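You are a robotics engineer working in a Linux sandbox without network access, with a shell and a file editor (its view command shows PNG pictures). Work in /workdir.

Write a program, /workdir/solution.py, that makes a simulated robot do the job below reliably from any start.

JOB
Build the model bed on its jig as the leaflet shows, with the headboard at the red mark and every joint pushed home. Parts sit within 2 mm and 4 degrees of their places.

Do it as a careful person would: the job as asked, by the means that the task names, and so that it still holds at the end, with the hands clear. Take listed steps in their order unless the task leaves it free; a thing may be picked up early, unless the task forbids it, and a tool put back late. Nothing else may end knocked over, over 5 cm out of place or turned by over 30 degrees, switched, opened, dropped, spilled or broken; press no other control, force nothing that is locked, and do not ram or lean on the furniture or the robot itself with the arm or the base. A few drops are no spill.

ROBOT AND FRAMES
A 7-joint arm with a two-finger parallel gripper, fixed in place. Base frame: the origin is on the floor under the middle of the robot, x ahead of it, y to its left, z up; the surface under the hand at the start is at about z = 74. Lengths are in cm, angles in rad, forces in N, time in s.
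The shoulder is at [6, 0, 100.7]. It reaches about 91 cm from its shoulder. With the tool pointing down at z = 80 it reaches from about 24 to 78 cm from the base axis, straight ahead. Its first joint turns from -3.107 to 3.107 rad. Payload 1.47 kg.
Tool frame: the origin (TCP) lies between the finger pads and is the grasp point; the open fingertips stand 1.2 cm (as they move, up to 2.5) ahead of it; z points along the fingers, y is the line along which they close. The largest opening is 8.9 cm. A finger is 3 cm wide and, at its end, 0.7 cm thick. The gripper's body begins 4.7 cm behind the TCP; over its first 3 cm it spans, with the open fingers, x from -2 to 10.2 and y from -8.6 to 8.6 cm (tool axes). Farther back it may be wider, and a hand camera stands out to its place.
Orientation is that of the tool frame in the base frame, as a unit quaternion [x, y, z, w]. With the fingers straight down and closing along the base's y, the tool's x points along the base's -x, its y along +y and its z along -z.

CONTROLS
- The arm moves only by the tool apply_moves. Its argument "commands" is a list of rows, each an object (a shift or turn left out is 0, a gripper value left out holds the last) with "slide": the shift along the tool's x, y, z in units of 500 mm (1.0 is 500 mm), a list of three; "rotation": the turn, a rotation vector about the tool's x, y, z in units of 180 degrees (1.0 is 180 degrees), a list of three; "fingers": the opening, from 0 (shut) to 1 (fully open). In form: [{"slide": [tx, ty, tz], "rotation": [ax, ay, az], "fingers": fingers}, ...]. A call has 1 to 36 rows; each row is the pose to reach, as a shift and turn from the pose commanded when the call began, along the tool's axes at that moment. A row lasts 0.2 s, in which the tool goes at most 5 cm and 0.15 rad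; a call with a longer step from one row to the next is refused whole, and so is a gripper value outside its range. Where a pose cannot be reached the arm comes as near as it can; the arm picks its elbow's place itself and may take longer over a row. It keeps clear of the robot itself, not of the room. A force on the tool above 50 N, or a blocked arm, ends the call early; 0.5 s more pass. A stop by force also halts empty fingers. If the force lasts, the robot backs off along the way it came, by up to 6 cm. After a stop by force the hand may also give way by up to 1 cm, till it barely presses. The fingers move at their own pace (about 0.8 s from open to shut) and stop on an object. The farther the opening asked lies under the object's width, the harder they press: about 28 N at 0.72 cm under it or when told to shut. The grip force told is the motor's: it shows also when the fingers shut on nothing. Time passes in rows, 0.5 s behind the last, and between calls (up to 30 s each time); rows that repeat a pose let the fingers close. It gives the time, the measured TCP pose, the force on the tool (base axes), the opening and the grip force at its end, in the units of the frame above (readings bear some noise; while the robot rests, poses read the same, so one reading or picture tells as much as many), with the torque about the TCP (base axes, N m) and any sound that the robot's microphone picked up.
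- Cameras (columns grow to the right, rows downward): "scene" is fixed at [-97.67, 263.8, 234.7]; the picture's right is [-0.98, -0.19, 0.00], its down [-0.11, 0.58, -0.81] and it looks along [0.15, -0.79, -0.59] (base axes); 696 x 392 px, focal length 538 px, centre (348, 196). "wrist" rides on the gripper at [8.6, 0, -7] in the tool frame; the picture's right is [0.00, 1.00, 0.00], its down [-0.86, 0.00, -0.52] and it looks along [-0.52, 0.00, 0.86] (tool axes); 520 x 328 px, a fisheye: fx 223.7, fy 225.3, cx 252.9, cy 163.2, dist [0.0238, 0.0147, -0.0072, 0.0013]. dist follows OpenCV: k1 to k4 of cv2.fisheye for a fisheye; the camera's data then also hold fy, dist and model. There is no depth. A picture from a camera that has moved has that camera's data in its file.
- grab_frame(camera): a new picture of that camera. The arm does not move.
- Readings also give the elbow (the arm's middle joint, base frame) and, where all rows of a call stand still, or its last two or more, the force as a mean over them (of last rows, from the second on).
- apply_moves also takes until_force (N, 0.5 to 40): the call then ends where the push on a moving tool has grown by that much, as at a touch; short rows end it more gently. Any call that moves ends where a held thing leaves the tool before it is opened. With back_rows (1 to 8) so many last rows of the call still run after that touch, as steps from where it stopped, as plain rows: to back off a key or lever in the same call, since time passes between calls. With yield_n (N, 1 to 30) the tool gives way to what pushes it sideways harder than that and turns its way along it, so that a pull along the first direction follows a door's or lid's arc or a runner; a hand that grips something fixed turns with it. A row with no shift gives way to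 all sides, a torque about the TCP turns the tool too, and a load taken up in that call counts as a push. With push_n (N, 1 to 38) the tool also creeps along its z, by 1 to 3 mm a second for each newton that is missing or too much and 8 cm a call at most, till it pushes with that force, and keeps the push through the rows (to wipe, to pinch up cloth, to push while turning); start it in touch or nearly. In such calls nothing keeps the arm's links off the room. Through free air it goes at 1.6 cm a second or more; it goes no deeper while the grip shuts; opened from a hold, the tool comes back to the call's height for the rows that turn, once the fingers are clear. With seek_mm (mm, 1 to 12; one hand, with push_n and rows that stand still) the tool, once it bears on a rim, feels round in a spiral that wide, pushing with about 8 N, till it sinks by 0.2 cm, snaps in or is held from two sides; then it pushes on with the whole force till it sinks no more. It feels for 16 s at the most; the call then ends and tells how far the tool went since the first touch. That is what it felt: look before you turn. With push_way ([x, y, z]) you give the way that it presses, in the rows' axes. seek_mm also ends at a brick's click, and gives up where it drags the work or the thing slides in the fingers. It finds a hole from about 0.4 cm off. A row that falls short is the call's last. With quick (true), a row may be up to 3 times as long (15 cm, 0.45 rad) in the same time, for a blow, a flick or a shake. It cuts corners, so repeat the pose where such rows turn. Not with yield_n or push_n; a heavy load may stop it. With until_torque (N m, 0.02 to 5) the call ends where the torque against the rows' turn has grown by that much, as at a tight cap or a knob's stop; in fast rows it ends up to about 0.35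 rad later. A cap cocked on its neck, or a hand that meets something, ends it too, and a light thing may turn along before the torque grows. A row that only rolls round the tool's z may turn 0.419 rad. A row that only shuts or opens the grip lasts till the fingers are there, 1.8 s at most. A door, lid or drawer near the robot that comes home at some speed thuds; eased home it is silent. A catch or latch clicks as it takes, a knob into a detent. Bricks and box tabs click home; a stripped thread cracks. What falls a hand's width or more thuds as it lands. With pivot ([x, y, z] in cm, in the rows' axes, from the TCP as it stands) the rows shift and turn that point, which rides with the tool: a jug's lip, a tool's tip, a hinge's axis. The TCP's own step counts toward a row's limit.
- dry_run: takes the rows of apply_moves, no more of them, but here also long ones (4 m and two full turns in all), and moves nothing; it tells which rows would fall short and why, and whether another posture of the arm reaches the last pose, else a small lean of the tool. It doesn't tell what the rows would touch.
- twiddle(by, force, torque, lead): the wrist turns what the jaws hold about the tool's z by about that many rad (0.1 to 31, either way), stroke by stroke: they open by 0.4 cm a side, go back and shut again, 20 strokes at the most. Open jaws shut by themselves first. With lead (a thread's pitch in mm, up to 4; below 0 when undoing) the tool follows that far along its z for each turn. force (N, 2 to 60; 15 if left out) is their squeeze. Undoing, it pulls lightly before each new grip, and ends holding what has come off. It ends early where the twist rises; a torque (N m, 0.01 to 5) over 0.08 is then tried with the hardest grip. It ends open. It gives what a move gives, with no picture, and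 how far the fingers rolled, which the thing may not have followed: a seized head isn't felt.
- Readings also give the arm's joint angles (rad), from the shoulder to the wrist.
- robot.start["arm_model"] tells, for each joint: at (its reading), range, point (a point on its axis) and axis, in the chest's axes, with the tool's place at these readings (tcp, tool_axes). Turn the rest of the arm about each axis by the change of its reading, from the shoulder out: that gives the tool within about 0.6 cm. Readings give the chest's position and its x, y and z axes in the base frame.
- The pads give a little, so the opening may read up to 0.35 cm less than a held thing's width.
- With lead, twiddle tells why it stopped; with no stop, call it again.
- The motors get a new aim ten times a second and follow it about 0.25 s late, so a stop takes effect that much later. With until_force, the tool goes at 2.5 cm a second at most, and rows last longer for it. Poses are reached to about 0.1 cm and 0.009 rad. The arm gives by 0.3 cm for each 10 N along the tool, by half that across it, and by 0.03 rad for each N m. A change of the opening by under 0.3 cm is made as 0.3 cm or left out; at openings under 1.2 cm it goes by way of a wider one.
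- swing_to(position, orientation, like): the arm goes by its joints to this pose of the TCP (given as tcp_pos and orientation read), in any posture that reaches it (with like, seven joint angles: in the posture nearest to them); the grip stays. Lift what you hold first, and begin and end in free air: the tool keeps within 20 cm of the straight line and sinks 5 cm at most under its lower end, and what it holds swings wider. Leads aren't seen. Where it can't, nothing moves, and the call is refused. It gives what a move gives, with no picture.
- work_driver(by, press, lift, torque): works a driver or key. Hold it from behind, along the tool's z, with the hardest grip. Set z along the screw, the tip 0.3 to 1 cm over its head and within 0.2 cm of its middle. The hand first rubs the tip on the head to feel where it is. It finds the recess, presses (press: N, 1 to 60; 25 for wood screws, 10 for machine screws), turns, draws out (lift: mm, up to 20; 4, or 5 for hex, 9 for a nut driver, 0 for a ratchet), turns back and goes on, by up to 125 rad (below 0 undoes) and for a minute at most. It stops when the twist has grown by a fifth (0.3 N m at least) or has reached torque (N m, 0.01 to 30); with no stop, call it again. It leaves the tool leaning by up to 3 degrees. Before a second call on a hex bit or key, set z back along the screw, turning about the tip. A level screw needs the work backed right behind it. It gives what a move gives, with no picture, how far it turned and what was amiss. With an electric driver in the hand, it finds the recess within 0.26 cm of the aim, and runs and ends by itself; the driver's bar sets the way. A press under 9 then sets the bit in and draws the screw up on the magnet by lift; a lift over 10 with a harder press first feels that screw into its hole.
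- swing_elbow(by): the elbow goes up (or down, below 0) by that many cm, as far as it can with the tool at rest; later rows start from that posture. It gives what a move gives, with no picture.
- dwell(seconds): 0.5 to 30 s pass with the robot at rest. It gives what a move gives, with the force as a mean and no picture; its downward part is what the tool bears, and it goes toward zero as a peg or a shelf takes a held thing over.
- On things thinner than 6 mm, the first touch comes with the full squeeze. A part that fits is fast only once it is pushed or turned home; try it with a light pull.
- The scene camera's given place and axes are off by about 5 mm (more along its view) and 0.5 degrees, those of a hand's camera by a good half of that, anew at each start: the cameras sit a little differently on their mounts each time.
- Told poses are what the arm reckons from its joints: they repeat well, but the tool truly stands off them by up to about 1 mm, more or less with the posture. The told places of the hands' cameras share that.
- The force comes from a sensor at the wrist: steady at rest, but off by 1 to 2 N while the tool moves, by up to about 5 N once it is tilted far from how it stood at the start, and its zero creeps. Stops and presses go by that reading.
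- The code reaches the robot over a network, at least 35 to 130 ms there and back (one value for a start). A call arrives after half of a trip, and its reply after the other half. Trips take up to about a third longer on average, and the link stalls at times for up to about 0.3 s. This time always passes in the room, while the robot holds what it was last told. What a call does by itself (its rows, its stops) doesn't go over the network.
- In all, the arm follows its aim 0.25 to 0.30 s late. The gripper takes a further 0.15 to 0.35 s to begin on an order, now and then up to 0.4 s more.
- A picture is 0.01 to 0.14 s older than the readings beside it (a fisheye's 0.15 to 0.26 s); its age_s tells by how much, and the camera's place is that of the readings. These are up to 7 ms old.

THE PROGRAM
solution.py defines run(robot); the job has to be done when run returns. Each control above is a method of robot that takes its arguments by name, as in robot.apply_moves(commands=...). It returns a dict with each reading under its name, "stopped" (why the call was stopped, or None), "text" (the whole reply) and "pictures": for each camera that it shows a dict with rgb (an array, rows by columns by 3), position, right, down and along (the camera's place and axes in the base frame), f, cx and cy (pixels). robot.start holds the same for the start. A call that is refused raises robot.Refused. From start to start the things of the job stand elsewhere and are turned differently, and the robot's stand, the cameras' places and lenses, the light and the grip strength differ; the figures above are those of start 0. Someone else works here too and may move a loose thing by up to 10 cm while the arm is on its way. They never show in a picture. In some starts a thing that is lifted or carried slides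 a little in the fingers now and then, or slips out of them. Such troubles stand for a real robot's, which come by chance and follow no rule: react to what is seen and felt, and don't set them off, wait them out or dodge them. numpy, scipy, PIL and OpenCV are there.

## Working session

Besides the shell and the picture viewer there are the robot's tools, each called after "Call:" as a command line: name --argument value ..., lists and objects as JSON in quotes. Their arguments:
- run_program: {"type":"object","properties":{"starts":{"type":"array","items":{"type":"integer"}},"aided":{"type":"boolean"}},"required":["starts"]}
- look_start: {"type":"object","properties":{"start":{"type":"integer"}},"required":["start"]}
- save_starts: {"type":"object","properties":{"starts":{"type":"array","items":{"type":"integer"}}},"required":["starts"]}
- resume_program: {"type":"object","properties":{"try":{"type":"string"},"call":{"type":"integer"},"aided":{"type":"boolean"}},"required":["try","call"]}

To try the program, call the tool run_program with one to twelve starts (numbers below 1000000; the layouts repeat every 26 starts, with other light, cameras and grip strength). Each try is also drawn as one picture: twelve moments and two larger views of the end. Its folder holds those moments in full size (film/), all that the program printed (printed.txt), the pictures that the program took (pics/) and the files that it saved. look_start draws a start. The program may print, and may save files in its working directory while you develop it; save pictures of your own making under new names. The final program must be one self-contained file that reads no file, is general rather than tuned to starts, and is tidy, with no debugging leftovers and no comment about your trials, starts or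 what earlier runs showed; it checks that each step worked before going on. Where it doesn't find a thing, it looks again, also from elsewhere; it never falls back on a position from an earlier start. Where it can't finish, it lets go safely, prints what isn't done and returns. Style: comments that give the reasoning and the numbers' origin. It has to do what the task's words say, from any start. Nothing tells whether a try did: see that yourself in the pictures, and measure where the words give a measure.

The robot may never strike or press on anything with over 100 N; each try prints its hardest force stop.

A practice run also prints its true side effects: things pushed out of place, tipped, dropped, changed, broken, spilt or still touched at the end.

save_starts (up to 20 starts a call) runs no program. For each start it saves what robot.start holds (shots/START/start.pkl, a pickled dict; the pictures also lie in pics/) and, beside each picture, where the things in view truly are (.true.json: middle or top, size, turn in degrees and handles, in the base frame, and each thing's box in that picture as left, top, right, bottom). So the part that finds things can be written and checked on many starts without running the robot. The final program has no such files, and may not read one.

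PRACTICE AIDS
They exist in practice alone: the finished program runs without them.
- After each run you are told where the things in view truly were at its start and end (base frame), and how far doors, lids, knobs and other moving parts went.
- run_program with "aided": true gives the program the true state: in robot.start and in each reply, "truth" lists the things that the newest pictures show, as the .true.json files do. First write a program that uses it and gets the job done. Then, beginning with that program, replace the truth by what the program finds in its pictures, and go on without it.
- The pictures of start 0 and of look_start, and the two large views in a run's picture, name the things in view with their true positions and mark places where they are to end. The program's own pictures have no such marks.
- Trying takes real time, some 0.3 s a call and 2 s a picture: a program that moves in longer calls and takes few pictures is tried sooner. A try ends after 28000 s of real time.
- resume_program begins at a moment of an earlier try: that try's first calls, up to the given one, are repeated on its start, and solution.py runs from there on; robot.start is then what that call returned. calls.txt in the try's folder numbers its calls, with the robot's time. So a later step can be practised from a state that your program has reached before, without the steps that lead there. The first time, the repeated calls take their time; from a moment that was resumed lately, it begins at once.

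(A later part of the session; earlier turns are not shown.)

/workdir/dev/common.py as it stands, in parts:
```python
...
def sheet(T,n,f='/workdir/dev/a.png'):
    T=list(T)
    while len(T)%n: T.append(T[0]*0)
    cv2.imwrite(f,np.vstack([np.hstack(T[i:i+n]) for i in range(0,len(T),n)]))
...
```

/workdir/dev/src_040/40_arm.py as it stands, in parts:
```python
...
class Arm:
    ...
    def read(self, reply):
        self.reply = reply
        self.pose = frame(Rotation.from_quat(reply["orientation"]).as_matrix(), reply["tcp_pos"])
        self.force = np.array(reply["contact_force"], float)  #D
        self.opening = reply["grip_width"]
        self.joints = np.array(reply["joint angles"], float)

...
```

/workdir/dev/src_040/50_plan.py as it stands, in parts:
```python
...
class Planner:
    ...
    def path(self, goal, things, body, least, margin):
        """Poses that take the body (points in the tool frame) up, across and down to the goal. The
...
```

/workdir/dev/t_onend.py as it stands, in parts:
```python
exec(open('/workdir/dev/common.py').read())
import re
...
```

Call:
run_program --starts '[97,104,116,117,118,119,120,121,122,123,134,139]'

```text
start 97: the program ran to its end; ended at 925 s after 505 calls; force stops 0; side effects: none; picture: runs/040_start97/film.png
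truly, at the start (base frame, cm): model leg middle [34.8, 38.0, 76.8], turned 141.0 degrees; model leg middle [59.4, 29.5, 76.8], turned 8.0 degrees; model leg middle [32.6, -26.8, 76.8], turned -127.0 degrees; model leg middle [32.9, -16.5, 76.8], turned -127.0 degrees; long side rail middle [32.2, 13.5, 75.3], turned 89.0 degrees; long side rail middle [36.9, 3.6, 75.3], turned -85.0 degrees; foot rail middle [57.3, -5.8, 75.3], turned 2.0 degrees; notched head rail middle [51.5, 33.7, 75.3], turned 0.0 degrees; centre beam middle [53.7, -10.6, 74.7], turned 1.0 degrees; model slat middle [55.9, -15.5, 74.5], turned 6.0 degrees; model slat middle [56.2, -21.0, 74.5], turned -1.0 degrees; model slat middle [54.3, -24.4, 74.5], turned 1.0 degrees; model slat middle [68.7, -28.9, 74.5], turned 180.0 degrees; model slat middle [53.4, 55.8, 74.5], turned -170.0 degrees; forked post middle [34.9, 49.0, 75.0], turned 8.0 degrees; forked post middle [39.8, -24.4, 75.0], turned -14.0 degrees
truly, at the end (base frame, cm): model leg middle [62.3, 1.0, 77.8], turned 90.0 degrees; model leg middle [45.3, 1.0, 77.8], turned -90.0 degrees; model leg middle [62.3, 24.0, 77.8], turned -90.0 degrees; model leg middle [45.3, 24.0, 77.8], turned 0.0 degrees; long side rail middle [62.3, 12.5, 79.3], turned 90.0 degrees; long side rail middle [45.3, 12.5, 79.3], turned -90.0 degrees; foot rail middle [53.8, 1.0, 79.3], turned 0.0 degrees; notched head rail middle [53.8, 24.0, 79.3], turned 180.0 degrees; centre beam middle [53.8, 12.5, 79.3], turned 90.0 degrees; model slat middle [53.9, 4.9, 80.5], turned 0.0 degrees; model slat middle [53.8, 12.5, 80.5], turned 0.0 degrees; model slat middle [53.8, 16.3, 80.5], turned 0.0 degrees; model slat middle [53.9, 8.7, 80.5], turned 180.0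 degrees; model slat middle [53.8, 20.1, 80.5], turned -180.0 degrees; forked post middle [48.3, 24.0, 83.8], turned -90.0 degrees; forked post middle [59.3, 24.0, 83.8], turned 90.0 degrees
right foot leg: a part slipped out of the fingers
slat 3: a part slipped out of the fingers
right post: a part slipped out of the fingers
right post: the grip missed
The bed is built.

start 104: the program ran to its end; ended at 855 s after 476 calls; force stops 0; side effects: none; picture: runs/040_start104/film.png
truly, at the start (base frame, cm): model leg middle [47.2, 35.2, 76.8], turned -20.0 degrees; model leg middle [47.3, 44.5, 76.8], turned -52.0 degrees; model leg middle [41.8, -12.8, 76.8], turned 90.0 degrees; model leg middle [47.2, -8.5, 76.8], turned 21.0 degrees; long side rail middle [42.2, 16.6, 75.3], turned 86.0 degrees; long side rail middle [47.2, 17.1, 75.3], turned -91.0 degrees; foot rail middle [67.6, 0.5, 75.3], turned -174.0 degrees; notched head rail middle [63.5, 36.5, 75.3], turned 177.0 degrees; centre beam middle [57.3, -3.9, 74.7], turned -1.0 degrees; model slat middle [69.8, -7.7, 74.5], turned 4.0 degrees; model slat middle [65.6, -13.5, 74.5], turned -9.0 degrees; model slat middle [66.0, -18.5, 74.5], turned 1.0 degrees; model slat middle [68.6, -22.7, 74.5], turned -6.0 degrees; model slat middle [64.3, 59.9, 74.5], turned 1.0 degrees; forked post middle [41.8, 55.9, 75.0], turned -7.0 degrees; forked post middle [52.8, -19.9, 75.0], turned -1.0 degrees
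truly, at the end (base frame, cm): model leg middle [55.3, 6.0, 77.8], turned -90.0 degrees; model leg middle [72.3, 29.0, 77.8], turned -90.0 degrees; model leg middle [72.3, 6.1, 77.8], turned 90.0 degrees; model leg middle [55.3, 29.0, 77.8], turned 0.0 degrees; long side rail middle [72.3, 17.5, 79.3], turned 90.0 degrees; long side rail middle [55.3, 17.5, 79.3], turned -90.0 degrees; foot rail middle [63.9, 6.0, 79.3], turned 0.0 degrees; notched head rail middle [63.8, 29.0, 79.3], turned -180.0 degrees; centre beam middle [63.9, 17.6, 79.3], turned -90.0 degrees; model slat middle [63.8, 13.7, 80.5], turned 0.0 degrees; model slat middle [63.9, 9.9, 80.5], turned 0.0 degrees; model slat middle [63.8, 21.3, 80.5], turned 0.0 degrees; model slat middle [63.8, 17.5, 80.5], turned 0.0 degrees; model slat middle [63.8, 25.1, 80.5], turned 0.0 degrees; forked post middle [58.3, 29.0, 83.8], turned -90.0 degrees; forked post middle [69.3, 29.1, 83.8], turned 90.0 degrees
centre beam: a part slipped out of the fingers
left post: the grip missed
The bed is built.

start 116: the program ran to its end; ended at 677 s after 392 calls; force stops 0; side effects: none; picture: runs/040_start116/film.png
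truly, at the start (base frame, cm): model leg middle [42.8, 36.6, 76.8], turned -140.0 degrees; model leg middle [41.9, 49.2, 76.8], turned 131.0 degrees; model leg middle [46.7, -13.2, 76.8], turned -117.0 degrees; model leg middle [41.8, -20.5, 76.8], turned -32.0 degrees; long side rail middle [42.5, 16.5, 75.3], turned 96.0 degrees; long side rail middle [47.6, 16.0, 75.3], turned -91.0 degrees; foot rail middle [57.4, -6.2, 75.3], turned 5.0 degrees; notched head rail middle [65.5, 30.8, 75.3], turned 177.0 degrees; centre beam middle [64.2, -10.4, 74.7], turned 0.0 degrees; model slat middle [64.9, -15.6, 74.5], turned 1.0 degrees; model slat middle [62.1, -20.3, 74.5], turned 0.0 degrees; model slat middle [73.0, -23.8, 74.5], turned -179.0 degrees; model slat middle [67.1, -31.9, 74.5], turned 34.0 degrees; model slat middle [73.1, 53.8, 74.5], turned 1.0 degrees; forked post middle [48.2, 51.1, 75.0], turned -4.0 degrees; forked post middle [47.9, -26.4, 75.0], turned 11.0 degrees
truly, at the end (base frame, cm): model leg middle [55.3, 1.1, 77.8], turned 180.0 degrees; model leg middle [72.3, 24.1, 77.8], turned 90.0 degrees; model leg middle [55.3, 24.1, 77.8], turned -90.0 degrees; model leg middle [72.3, 1.1, 77.8], turned 0.0 degrees; long side rail middle [72.4, 12.6, 79.3], turned 90.0 degrees; long side rail middle [55.4, 12.6, 79.3], turned -90.0 degrees; foot rail middle [63.9, 1.1, 79.3], turned 0.0 degrees; notched head rail middle [63.9, 24.1, 79.3], turned -180.0 degrees; centre beam middle [63.9, 12.6, 79.3], turned 90.0 degrees; model slat middle [63.9, 4.9, 80.5], turned 0.0 degrees; model slat middle [63.9, 8.8, 80.5], turned 0.0 degrees; model slat middle [63.9, 16.4, 80.5], turned 180.0 degrees; model slat middle [63.9, 12.6, 80.5], turned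 0.0 degrees; model slat middle [63.9, 20.2, 80.5], turned 0.0 degrees; forked post middle [58.4, 24.1, 83.8], turned 90.0 degrees; forked post middle [69.4, 24.1, 83.8], turned 90.0 degrees
The bed is built.

start 117: the program ran to its end; ended at 667 s after 398 calls; force stops 0; side effects: none; picture: runs/040_start117/film.png
truly, at the start (base frame, cm): model leg middle [37.0, 46.4, 76.8], turned 148.0 degrees; model leg middle [38.6, 33.0, 76.8], turned 159.0 degrees; model leg middle [44.1, -14.1, 76.8], turned 0.0 degrees; model leg middle [37.9, -23.6, 76.8], turned 14.0 degrees; long side rail middle [37.2, 12.1, 75.3], turned 82.0 degrees; long side rail middle [43.8, 16.0, 75.3], turned -90.0 degrees; foot rail middle [57.4, -5.8, 75.3], turned -4.0 degrees; notched head rail middle [58.6, 30.8, 75.3], turned -179.0 degrees; centre beam middle [59.5, -10.3, 74.7], turned 2.0 degrees; model slat middle [62.5, -14.4, 74.5], turned -2.0 degrees; model slat middle [61.2, -19.0, 74.5], turned -3.0 degrees; model slat middle [59.6, -22.9, 74.5], turned 1.0 degrees; model slat middle [60.5, -27.8, 74.5], turned 1.0 degrees; model slat middle [56.4, 56.7, 74.5], turned 2.0 degrees; forked post middle [43.1, 50.7, 75.0], turned -6.0 degrees; forked post middle [43.0, -23.9, 75.0], turned 0.0 degrees
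truly, at the end (base frame, cm): model leg middle [67.3, 1.0, 77.8], turned 90.0 degrees; model leg middle [50.3, 1.0, 77.8], turned 90.0 degrees; model leg middle [67.3, 24.0, 77.8], turned 0.0 degrees; model leg middle [50.3, 24.0, 77.8], turned 90.0 degrees; long side rail middle [67.4, 12.5, 79.3], turned 90.0 degrees; long side rail middle [50.4, 12.5, 79.3], turned -90.0 degrees; foot rail middle [58.9, 1.0, 79.3], turned 0.0 degrees; notched head rail middle [58.9, 24.0, 79.3], turned -180.0 degrees; centre beam middle [58.9, 12.5, 79.3], turned 90.0 degrees; model slat middle [58.9, 4.9, 80.5], turned 0.0 degrees; model slat middle [58.9, 8.7, 80.5], turned 0.0 degrees; model slat middle [58.9, 12.5, 80.5], turned 0.0 degrees; model slat middle [58.8, 16.3, 80.5], turned 0.0 degrees; model slat middle [58.9, 20.1, 80.5], turned -180.0 degrees; forked post middle [53.4, 24.0, 83.8], turned -90.0 degrees; forked post middle [64.4, 24.0, 83.8], turned 90.0 degrees
The bed is built.

start 118: the program ran to its end; ended at 707 s after 411 calls; force stops 0; side effects: none; picture: runs/040_start118/film.png
truly, at the start (base frame, cm): model leg middle [42.3, 37.7, 76.8], turned 60.0 degrees; model leg middle [36.3, 33.3, 76.8], turned 118.0 degrees; model leg middle [38.2, -14.1, 76.8], turned 84.0 degrees; model leg middle [35.8, -8.4, 76.8], turned -154.0 degrees; long side rail middle [36.9, 13.2, 75.3], turned 93.0 degrees; long side rail middle [41.4, 4.6, 75.3], turned -94.0 degrees; foot rail middle [55.7, -7.0, 75.3], turned -1.0 degrees; notched head rail middle [59.6, 30.6, 75.3], turned 176.0 degrees; centre beam middle [59.2, -10.4, 74.7], turned 0.0 degrees; model slat middle [58.3, -15.8, 74.5], turned -1.0 degrees; model slat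 middle [61.1, -19.1, 74.5], turned 0.0 degrees; model slat middle [56.7, -23.7, 74.5], turned 8.0 degrees; model slat middle [60.1, -30.1, 74.5], turned 178.0 degrees; model slat middle [57.4, 56.4, 74.5], turned -5.0 degrees; forked post middle [41.9, 50.2, 75.0], turned 12.0 degrees; forked post middle [38.9, -26.0, 75.0], turned -21.0 degrees
truly, at the end (base frame, cm): model leg middle [67.3, 1.0, 77.8], turned 0.0 degrees; model leg middle [67.3, 24.0, 77.8], turned 90.0 degrees; model leg middle [50.3, 24.0, 77.8], turned 90.0 degrees; model leg middle [50.3, 1.0, 77.8], turned -90.0 degrees; long side rail middle [67.4, 12.5, 79.3], turned 90.0 degrees; long side rail middle [50.4, 12.5, 79.3], turned -90.0 degrees; foot rail middle [58.9, 1.0, 79.3], turned 0.0 degrees; notched head rail middle [58.9, 24.0, 79.3], turned -180.0 degrees; centre beam middle [58.9, 12.5, 79.3], turned 90.0 degrees; model slat middle [58.9, 12.5, 80.5], turned 0.0 degrees; model slat middle [58.9, 16.3, 80.5], turned 0.0 degrees; model slat middle [58.9, 8.7, 80.5], turned 0.0 degrees; model slat middle [58.9, 4.9, 80.5], turned -180.0 degrees; model slat middle [58.9, 20.1, 80.5], turned 0.0 degrees; forked post middle [64.4, 24.0, 83.8], turned -90.0 degrees; forked post middle [53.4, 24.0, 83.8], turned -90.0 degrees
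slat 3: a part is not where it was
The bed is built.

start 119: the program ran to its end; ended at 751 s after 426 calls; force stops 0; side effects: none; picture: runs/040_start119/film.png
truly, at the start (base frame, cm): model leg middle [45.7, 32.3, 76.8], turned 45.0 degrees; model leg middle [38.7, 33.4, 76.8], turned -128.0 degrees; model leg middle [32.9, -26.3, 76.8], turned -21.0 degrees; model leg middle [34.6, -14.7, 76.8], turned -82.0 degrees; long side rail middle [34.7, 4.4, 75.3], turned 90.0 degrees; long side rail middle [38.3, 5.9, 75.3], turned -91.0 degrees; foot rail middle [54.6, -11.1, 75.3], turned 0.0 degrees; notched head rail middle [52.4, 27.2, 75.3], turned 178.0 degrees; centre beam middle [54.2, -15.4, 74.7], turned 0.0 degrees; model slat middle [61.0, -21.5, 74.5], turned 0.0 degrees; model slat middle [56.1, -25.9, 74.5], turned 0.0 degrees; model slat middle [60.3, -30.0, 74.5], turned 4.0 degrees; model slat middle [58.5, -35.3, 74.5], turned 9.0 degrees; model slat middle [54.5, 50.9, 74.5], turned -2.0 degrees; forked post middle [38.7, 47.3, 75.0], turned -8.0 degrees; forked post middle [40.1, -29.1, 75.0], turned 16.0 degrees
truly, at the end (base frame, cm): model leg middle [62.3, 19.1, 77.8], turned 90.0 degrees; model leg middle [62.3, -3.9, 77.8], turned -180.0 degrees; model leg middle [45.3, -4.0, 77.8], turned 0.0 degrees; model leg middle [45.3, 19.1, 77.8], turned -90.0 degrees; long side rail middle [62.3, 7.6, 79.3], turned 90.0 degrees; long side rail middle [45.3, 7.6, 79.3], turned -90.0 degrees; foot rail middle [53.9, -4.0, 79.3], turned 0.0 degrees; notched head rail middle [53.8, 19.1, 79.3], turned -180.0 degrees; centre beam middle [53.9, 7.6, 79.3], turned 90.0 degrees; model slat middle [53.9,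 -0.1, 80.5], turned 0.0 degrees; model slat middle [53.9, 3.8, 80.5], turned 0.0 degrees; model slat middle [53.8, 7.6, 80.5], turned 0.0 degrees; model slat middle [53.8, 11.4, 80.5], turned 0.0 degrees; model slat middle [53.8, 15.2, 80.5], turned 0.0 degrees; forked post middle [48.3, 19.0, 83.8], turned -90.0 degrees; forked post middle [59.3, 19.1, 83.8], turned 90.0 degrees
plank 2: a part slipped out of the fingers
The bed is built.

start 120: the program ran to its end; ended at 725 s after 404 calls; force stops 0; side effects: none; picture: runs/040_start120/film.png
truly, at the start (base frame, cm): model leg middle [48.7, 36.2, 76.8], turned 133.0 degrees; model leg middle [43.1, 43.9, 76.8], turned -160.0 degrees; model leg middle [44.2, -12.3, 76.8], turned -142.0 degrees; model leg middle [67.8, -24.4, 76.8], turned 172.0 degrees; long side rail middle [43.7, 16.0, 75.3], turned 86.0 degrees; long side rail middle [50.2, 10.1, 75.3], turned -89.0 degrees; foot rail middle [68.5, -5.3, 75.3], turned 3.0 degrees; notched head rail middle [62.1, 30.4, 75.3], turned -176.0 degrees; centre beam middle [69.5, -10.3, 74.7], turned 5.0 degrees; model slat middle [62.3, -14.9, 74.5], turned -4.0 degrees; model slat middle [60.9, -19.1, 74.5], turned 1.0 degrees; model slat middle [56.0, -32.0, 74.5], turned 0.0 degrees; model slat middle [75.5, -30.0, 74.5], turned -2.0 degrees; model slat middle [60.8, 57.0, 74.5], turned -1.0 degrees; forked post middle [48.5, 50.4, 75.0], turned 0.0 degrees; forked post middle [44.8, -22.1, 75.0], turned -5.0 degrees
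truly, at the end (base frame, cm): model leg middle [72.3, 1.0, 77.8], turned 90.0 degrees; model leg middle [55.3, 1.0, 77.8], turned -180.0 degrees; model leg middle [55.3, 24.0, 77.8], turned -90.0 degrees; model leg middle [72.3, 24.0, 77.8], turned 180.0 degrees; long side rail middle [72.4, 12.5, 79.3], turned 90.0 degrees; long side rail middle [55.3, 12.5, 79.3], turned -90.0 degrees; foot rail middle [63.9, 1.0, 79.3], turned 0.0 degrees; notched head rail middle [63.9, 24.0, 79.3], turned -180.0 degrees; centre beam middle [63.9, 12.5, 79.3], turned 90.0 degrees; model slat middle [63.8, 4.9, 80.5], turned 0.0 degrees; model slat middle [63.8, 8.7, 80.5], turned 0.0 degrees; model slat middle [63.9, 12.5, 80.5], turned 0.0 degrees; model slat middle [63.9, 16.3, 80.5], turned 0.0 degrees; model slat middle [63.9, 20.2, 80.5], turned 0.0 degrees; forked post middle [69.4, 24.1, 83.8], turned -90.0 degrees; forked post middle [58.4, 24.0, 83.8], turned 90.0 degrees
The bed is built.

start 121: the program ran to its end; ended at 698 s after 391 calls; force stops 0; side effects: none; picture: runs/040_start121/film.png
truly, at the start (base frame, cm): model leg middle [41.2, 36.5, 76.8], turned -57.0 degrees; model leg middle [36.9, 44.5, 76.8], turned -97.0 degrees; model leg middle [46.6, -2.2, 76.8], turned 6.0 degrees; model leg middle [42.3, -9.1, 76.8], turned -156.0 degrees; long side rail middle [37.1, 9.9, 75.3], turned 85.0 degrees; long side rail middle [43.9, 18.4, 75.3], turned -85.0 degrees; foot rail middle [47.2, -24.9, 75.3], turned 88.0 degrees; notched head rail middle [58.1, 37.3, 75.3], turned -180.0 degrees; centre beam middle [64.9, -3.3, 74.7], turned 0.0 degrees; model slat middle [60.8, -10.3, 74.5], turned -7.0 degrees; model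 slat middle [60.7, -15.3, 74.5], turned -2.0 degrees; model slat middle [60.9, -19.0, 74.5], turned -1.0 degrees; model slat middle [70.3, -23.2, 74.5], turned 3.0 degrees; model slat middle [56.4, 60.2, 74.5], turned 3.0 degrees; forked post middle [39.1, 56.3, 75.0], turned 25.0 degrees; forked post middle [39.2, -19.5, 75.0], turned -16.0 degrees
truly, at the end (base frame, cm): model leg middle [67.3, 29.1, 77.8], turned -90.0 degrees; model leg middle [50.3, 6.0, 77.8], turned -180.0 degrees; model leg middle [67.3, 6.1, 77.8], turned 0.0 degrees; model leg middle [50.3, 29.0, 77.8], turned -180.0 degrees; long side rail middle [67.3, 17.6, 79.3], turned 90.0 degrees; long side rail middle [50.3, 17.5, 79.3], turned -90.0 degrees; foot rail middle [58.8, 6.0, 79.3], turned 0.0 degrees; notched head rail middle [58.8, 29.1, 79.3], turned -180.0 degrees; centre beam middle [58.8, 17.5, 79.3], turned 90.0 degrees; model slat middle [58.7, 10.0, 80.5], turned 0.0 degrees; model slat middle [58.7, 13.8, 80.5], turned 0.0 degrees; model slat middle [58.7, 17.6, 80.5], turned 0.0 degrees; model slat middle [58.7, 21.4, 80.5], turned 0.0 degrees; model slat middle [58.7, 25.2, 80.5], turned 0.0 degrees; forked post middle [64.3, 29.1, 83.8], turned -90.0 degrees; forked post middle [53.3, 29.1, 83.8], turned -90.0 degrees
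The bed is built.

start 122: the program ran to its end; ended at 780 s after 447 calls; force stops 0; side effects: none; picture: runs/040_start122/film.png
truly, at the start (base frame, cm): model leg middle [42.4, 32.7, 76.8], turned -178.0 degrees; model leg middle [35.8, 46.7, 76.8], turned -27.0 degrees; model leg middle [35.7, -8.5, 76.8], turned 100.0 degrees; model leg middle [37.6, -18.3, 76.8], turned -175.0 degrees; long side rail middle [36.0, 17.0, 75.3], turned 90.0 degrees; long side rail middle [42.8, 10.2, 75.3], turned -96.0 degrees; foot rail middle [60.6, -1.2, 75.3], turned 4.0 degrees; notched head rail middle [60.9, 35.2, 75.3], turned 180.0 degrees; centre beam middle [59.8, -5.7, 74.7], turned 4.0 degrees; model slat middle [62.6, -11.2, 74.5], turned 2.0 degrees; model slat middle [59.2, -15.8, 74.5], turned -3.0 degrees; model slat middle [60.4, -19.4, 74.5], turned 0.0 degrees; model slat middle [59.5, -23.2, 74.5], turned -179.0 degrees; model slat middle [61.0, 60.0, 74.5], turned -174.0 degrees; forked post middle [43.5, 49.7, 75.0], turned 7.0 degrees; forked post middle [45.1, -14.9, 75.0], turned 30.0 degrees
truly, at the end (base frame, cm): model leg middle [50.3, 29.1, 77.8], turned 180.0 degrees; model leg middle [67.3, 6.1, 77.8], turned -90.0 degrees; model leg middle [67.3, 29.1, 77.8], turned 0.0 degrees; model leg middle [50.3, 6.1, 77.8], turned -180.0 degrees; long side rail middle [67.4, 17.6, 79.3], turned 90.0 degrees; long side rail middle [50.3, 17.6, 79.3], turned -90.0 degrees; foot rail middle [58.9, 6.1, 79.3], turned 0.0 degrees; notched head rail middle [58.9, 29.1, 79.3], turned -180.0 degrees; centre beam middle [58.9, 17.6, 79.3], turned 90.0 degrees; model slat middle [58.9, 10.0, 80.5], turned 0.0 degrees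; model slat middle [58.9, 21.4, 80.5], turned 0.0 degrees; model slat middle [58.9, 17.6, 80.5], turned 0.0 degrees; model slat middle [58.8, 13.8, 80.5], turned 180.0 degrees; model slat middle [58.9, 25.2, 80.5], turned -180.0 degrees; forked post middle [64.4, 29.1, 83.8], turned -90.0 degrees; forked post middle [53.4, 29.1, 83.8], turned 90.0 degrees
right head leg: a part slipped out of the fingers
left foot leg: the grip missed
The bed is built.

start 123: the program ran to its end; ended at 686 s after 389 calls; force stops 0; side effects: none; picture: runs/040_start123/film.png
truly, at the start (base frame, cm): model leg middle [34.8, 38.0, 76.8], turned 141.0 degrees; model leg middle [59.4, 29.5, 76.8], turned 8.0 degrees; model leg middle [32.6, -26.8, 76.8], turned -127.0 degrees; model leg middle [32.9, -16.5, 76.8], turned -127.0 degrees; long side rail middle [32.2, 13.5, 75.3], turned 89.0 degrees; long side rail middle [36.9, 3.6, 75.3], turned -85.0 degrees; foot rail middle [57.3, -5.8, 75.3], turned 2.0 degrees; notched head rail middle [51.5, 33.7, 75.3], turned 0.0 degrees; centre beam middle [53.7, -10.6, 74.7], turned 1.0 degrees; model slat middle [55.9, -15.5, 74.5], turned 6.0 degrees; model slat middle [56.2, -21.0, 74.5], turned -1.0 degrees; model slat middle [54.3, -24.4, 74.5], turned 1.0 degrees; model slat middle [68.7, -28.9, 74.5], turned 180.0 degrees; model slat middle [53.4, 55.8, 74.5], turned -170.0 degrees; forked post middle [34.9, 49.0, 75.0], turned 8.0 degrees; forked post middle [39.8, -24.4, 75.0], turned -14.0 degrees
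truly, at the end (base frame, cm): model leg middle [62.3, 24.1, 77.8], turned 90.0 degrees; model leg middle [45.3, 24.1, 77.8], turned -90.0 degrees; model leg middle [45.3, 1.1, 77.8], turned -90.0 degrees; model leg middle [62.3, 1.1, 77.8], turned -90.0 degrees; long side rail middle [62.3, 12.6, 79.3], turned 90.0 degrees; long side rail middle [45.3, 12.6, 79.3], turned -90.0 degrees; foot rail middle [53.8, 1.1, 79.3], turned 0.0 degrees; notched head rail middle [53.8, 24.1, 79.3], turned -180.0 degrees; centre beam middle [53.8, 12.6, 79.3], turned 90.0 degrees; model slat middle [53.8, 5.0, 80.5], turned 0.0 degrees; model slat middle [53.8, 16.3, 80.5], turned 0.0 degrees; model slat middle [53.9, 12.6, 80.5], turned 0.0 degrees; model slat middle [53.8, 8.8, 80.5], turned -180.0 degrees; model slat middle [53.8, 20.2, 80.5], turned 180.0 degrees; forked post middle [48.4, 24.1, 83.8], turned -90.0 degrees; forked post middle [59.4, 24.1, 83.8], turned 90.0 degrees
The bed is built.

start 134: the program ran to its end; ended at 786 s after 442 calls; force stops 0; side effects: none; picture: runs/040_start134/film.png
truly, at the start (base frame, cm): model leg middle [37.3, 47.9, 76.8], turned 174.0 degrees; model leg middle [37.3, 41.9, 76.8], turned 162.0 degrees; model leg middle [32.6, 0.5, 76.8], turned -154.0 degrees; model leg middle [46.7, -14.5, 76.8], turned -161.0 degrees; long side rail middle [35.6, 22.4, 75.3], turned 83.0 degrees; long side rail middle [41.2, 23.5, 75.3], turned 87.0 degrees; foot rail middle [52.1, 2.9, 75.3], turned 0.0 degrees; notched head rail middle [55.8, 41.0, 75.3], turned 171.0 degrees; centre beam middle [51.0, -0.6, 74.7], turned 2.0 degrees; model slat middle [52.7, -5.5, 74.5], turned -2.0 degrees; model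 slat middle [63.6, -13.8, 74.5], turned -13.0 degrees; model slat middle [57.9, -22.4, 74.5], turned -1.0 degrees; model slat middle [54.6, -19.1, 74.5], turned 0.0 degrees; model slat middle [57.4, 66.5, 74.5], turned -6.0 degrees; forked post middle [37.8, 60.8, 75.0], turned -6.0 degrees; forked post middle [34.9, -11.5, 75.0], turned 7.0 degrees
truly, at the end (base frame, cm): model leg middle [45.3, 11.1, 77.8], turned 90.0 degrees; model leg middle [62.3, 11.1, 77.8], turned -180.0 degrees; model leg middle [62.3, 34.1, 77.8], turned -180.0 degrees; model leg middle [45.3, 34.1, 77.8], turned -180.0 degrees; long side rail middle [62.3, 22.6, 79.3], turned 90.0 degrees; long side rail middle [45.3, 22.6, 79.3], turned -90.0 degrees; foot rail middle [53.7, 11.1, 79.3], turned 0.0 degrees; notched head rail middle [53.8, 34.1, 79.3], turned -180.0 degrees; centre beam middle [53.8, 22.6, 79.3], turned 90.0 degrees; model slat middle [53.8, 18.8, 80.5], turned 0.0 degrees; model slat middle [53.8, 15.0, 80.5], turned 0.0 degrees; model slat middle [53.8, 26.4, 80.5], turned 0.0 degrees; model slat middle [53.8, 22.6, 80.5], turned 0.0 degrees; model slat middle [53.8, 30.2, 80.5], turned 0.0 degrees; forked post middle [48.3, 34.1, 83.8], turned -90.0 degrees; forked post middle [59.3, 34.1, 83.8], turned 90.0 degrees
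right foot leg: the grip missed
The bed is built.

start 139: the program ran to its end; ended at 663 s after 383 calls; force stops 0; side effects: none; picture: runs/040_start139/film.png
truly, at the start (base frame, cm): model leg middle [42.5, 23.0, 76.8], turned 180.0 degrees; model leg middle [41.1, 29.7, 76.8], turned -100.0 degrees; model leg middle [38.1, -25.0, 76.8], turned 153.0 degrees; model leg middle [37.3, -37.4, 76.8], turned 174.0 degrees; long side rail middle [36.7, 8.8, 75.3], turned 95.0 degrees; long side rail middle [42.6, -3.0, 75.3], turned -88.0 degrees; foot rail middle [56.8, -16.3, 75.3], turned -3.0 degrees; notched head rail middle [58.0, 21.0, 75.3], turned 178.0 degrees; centre beam middle [59.2, -20.4, 74.7], turned 0.0 degrees; model slat middle [72.7, -25.5, 74.5], turned 6.0 degrees; model slat middle [69.1, -33.2, 74.5], turned 7.0 degrees; model slat middle [53.0, -42.8, 74.5], turned -2.0 degrees; model slat middle [58.9, -38.3, 74.5], turned 178.0 degrees; model slat middle [52.3, 44.5, 74.5], turned 4.0 degrees; forked post middle [36.1, 38.9, 75.0], turned -2.0 degrees; forked post middle [44.7, -30.9, 75.0], turned 6.0 degrees
truly, at the end (base frame, cm): model leg middle [67.3, 14.0, 77.8], turned -180.0 degrees; model leg middle [50.3, -9.0, 77.8], turned 180.0 degrees; model leg middle [67.3, -9.0, 77.8], turned 180.0 degrees; model leg middle [50.3, 14.0, 77.8], turned -180.0 degrees; long side rail middle [67.3, 2.5, 79.3], turned 90.0 degrees; long side rail middle [50.3, 2.5, 79.3], turned -90.0 degrees; foot rail middle [58.9, -9.0, 79.3], turned 0.0 degrees; notched head rail middle [58.8, 14.0, 79.3], turned -180.0 degrees; centre beam middle [58.8, 2.5, 79.3], turned 90.0 degrees; model slat middle [58.8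, 6.3, 80.5], turned 0.0 degrees; model slat middle [58.8, 10.1, 80.5], turned 0.0 degrees; model slat middle [58.9, 2.5, 80.5], turned 0.0 degrees; model slat middle [58.8, -5.1, 80.5], turned 180.0 degrees; model slat middle [58.9, -1.3, 80.5], turned 0.0 degrees; forked post middle [64.4, 14.1, 83.8], turned -90.0 degrees; forked post middle [53.4, 14.1, 83.8], turned 90.0 degrees
The bed is built.
```

```bash
cd /workdir; sync; wc -l /tmp/moved1.txt; grep FAIL /tmp/moved1.txt; grep -c drag /tmp/moved1.txt; tail -3 /tmp/moved1.txt; cat > dev/ends.py <<'E'
# the last wrist pictures of each try of a run, side by side: ends.py RUN [index from the end]
exec(open('/workdir/dev/common.py').read())
I=[]
for d in sorted(glob.glob(f'/workdir/runs/{sys.argv[1]}_*'),key=lambda d:int(d.split('start')[1])):
    f=sorted(glob.glob(d+'/pics/*_wrist.png'),key=lambda f:int(os.path.basename(f).split('_')[0]))[int(sys.argv[2]) if len(sys.argv)>2 else -3]
    im=cv2.imread(f); cv2.putText(im,d.split('start')[1],(5,25),0,.8,(0,255,255),2); I.append(im)
sheet(I,3)
E
python3 dev/ends.py 040 -5
```

```text
500 /tmp/moved1.txt
039_start110 13 slat 5 [68.3 68.9 74.3] r 93 FAIL ['cap 0.30>0.30@48,-1'] 3s
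35
031_start96 18 plank 3 [69.9 47.1 75. ] r 79 ok ['cher 0.45>0.45@41,45', 'cher 0.00'] 0s
031_start58 11 slat 3 [65.5 66.5 74.3] r 89 ok ['drag 8', 'slat 0.60>0.60@48,-5', 'slat 0.00'] 1s
030_start59 15 left post [41.5 50.5 75. ] r 62 ok ['post 0.75>0.82@52,-15', 'post 0.00'] 1s
```

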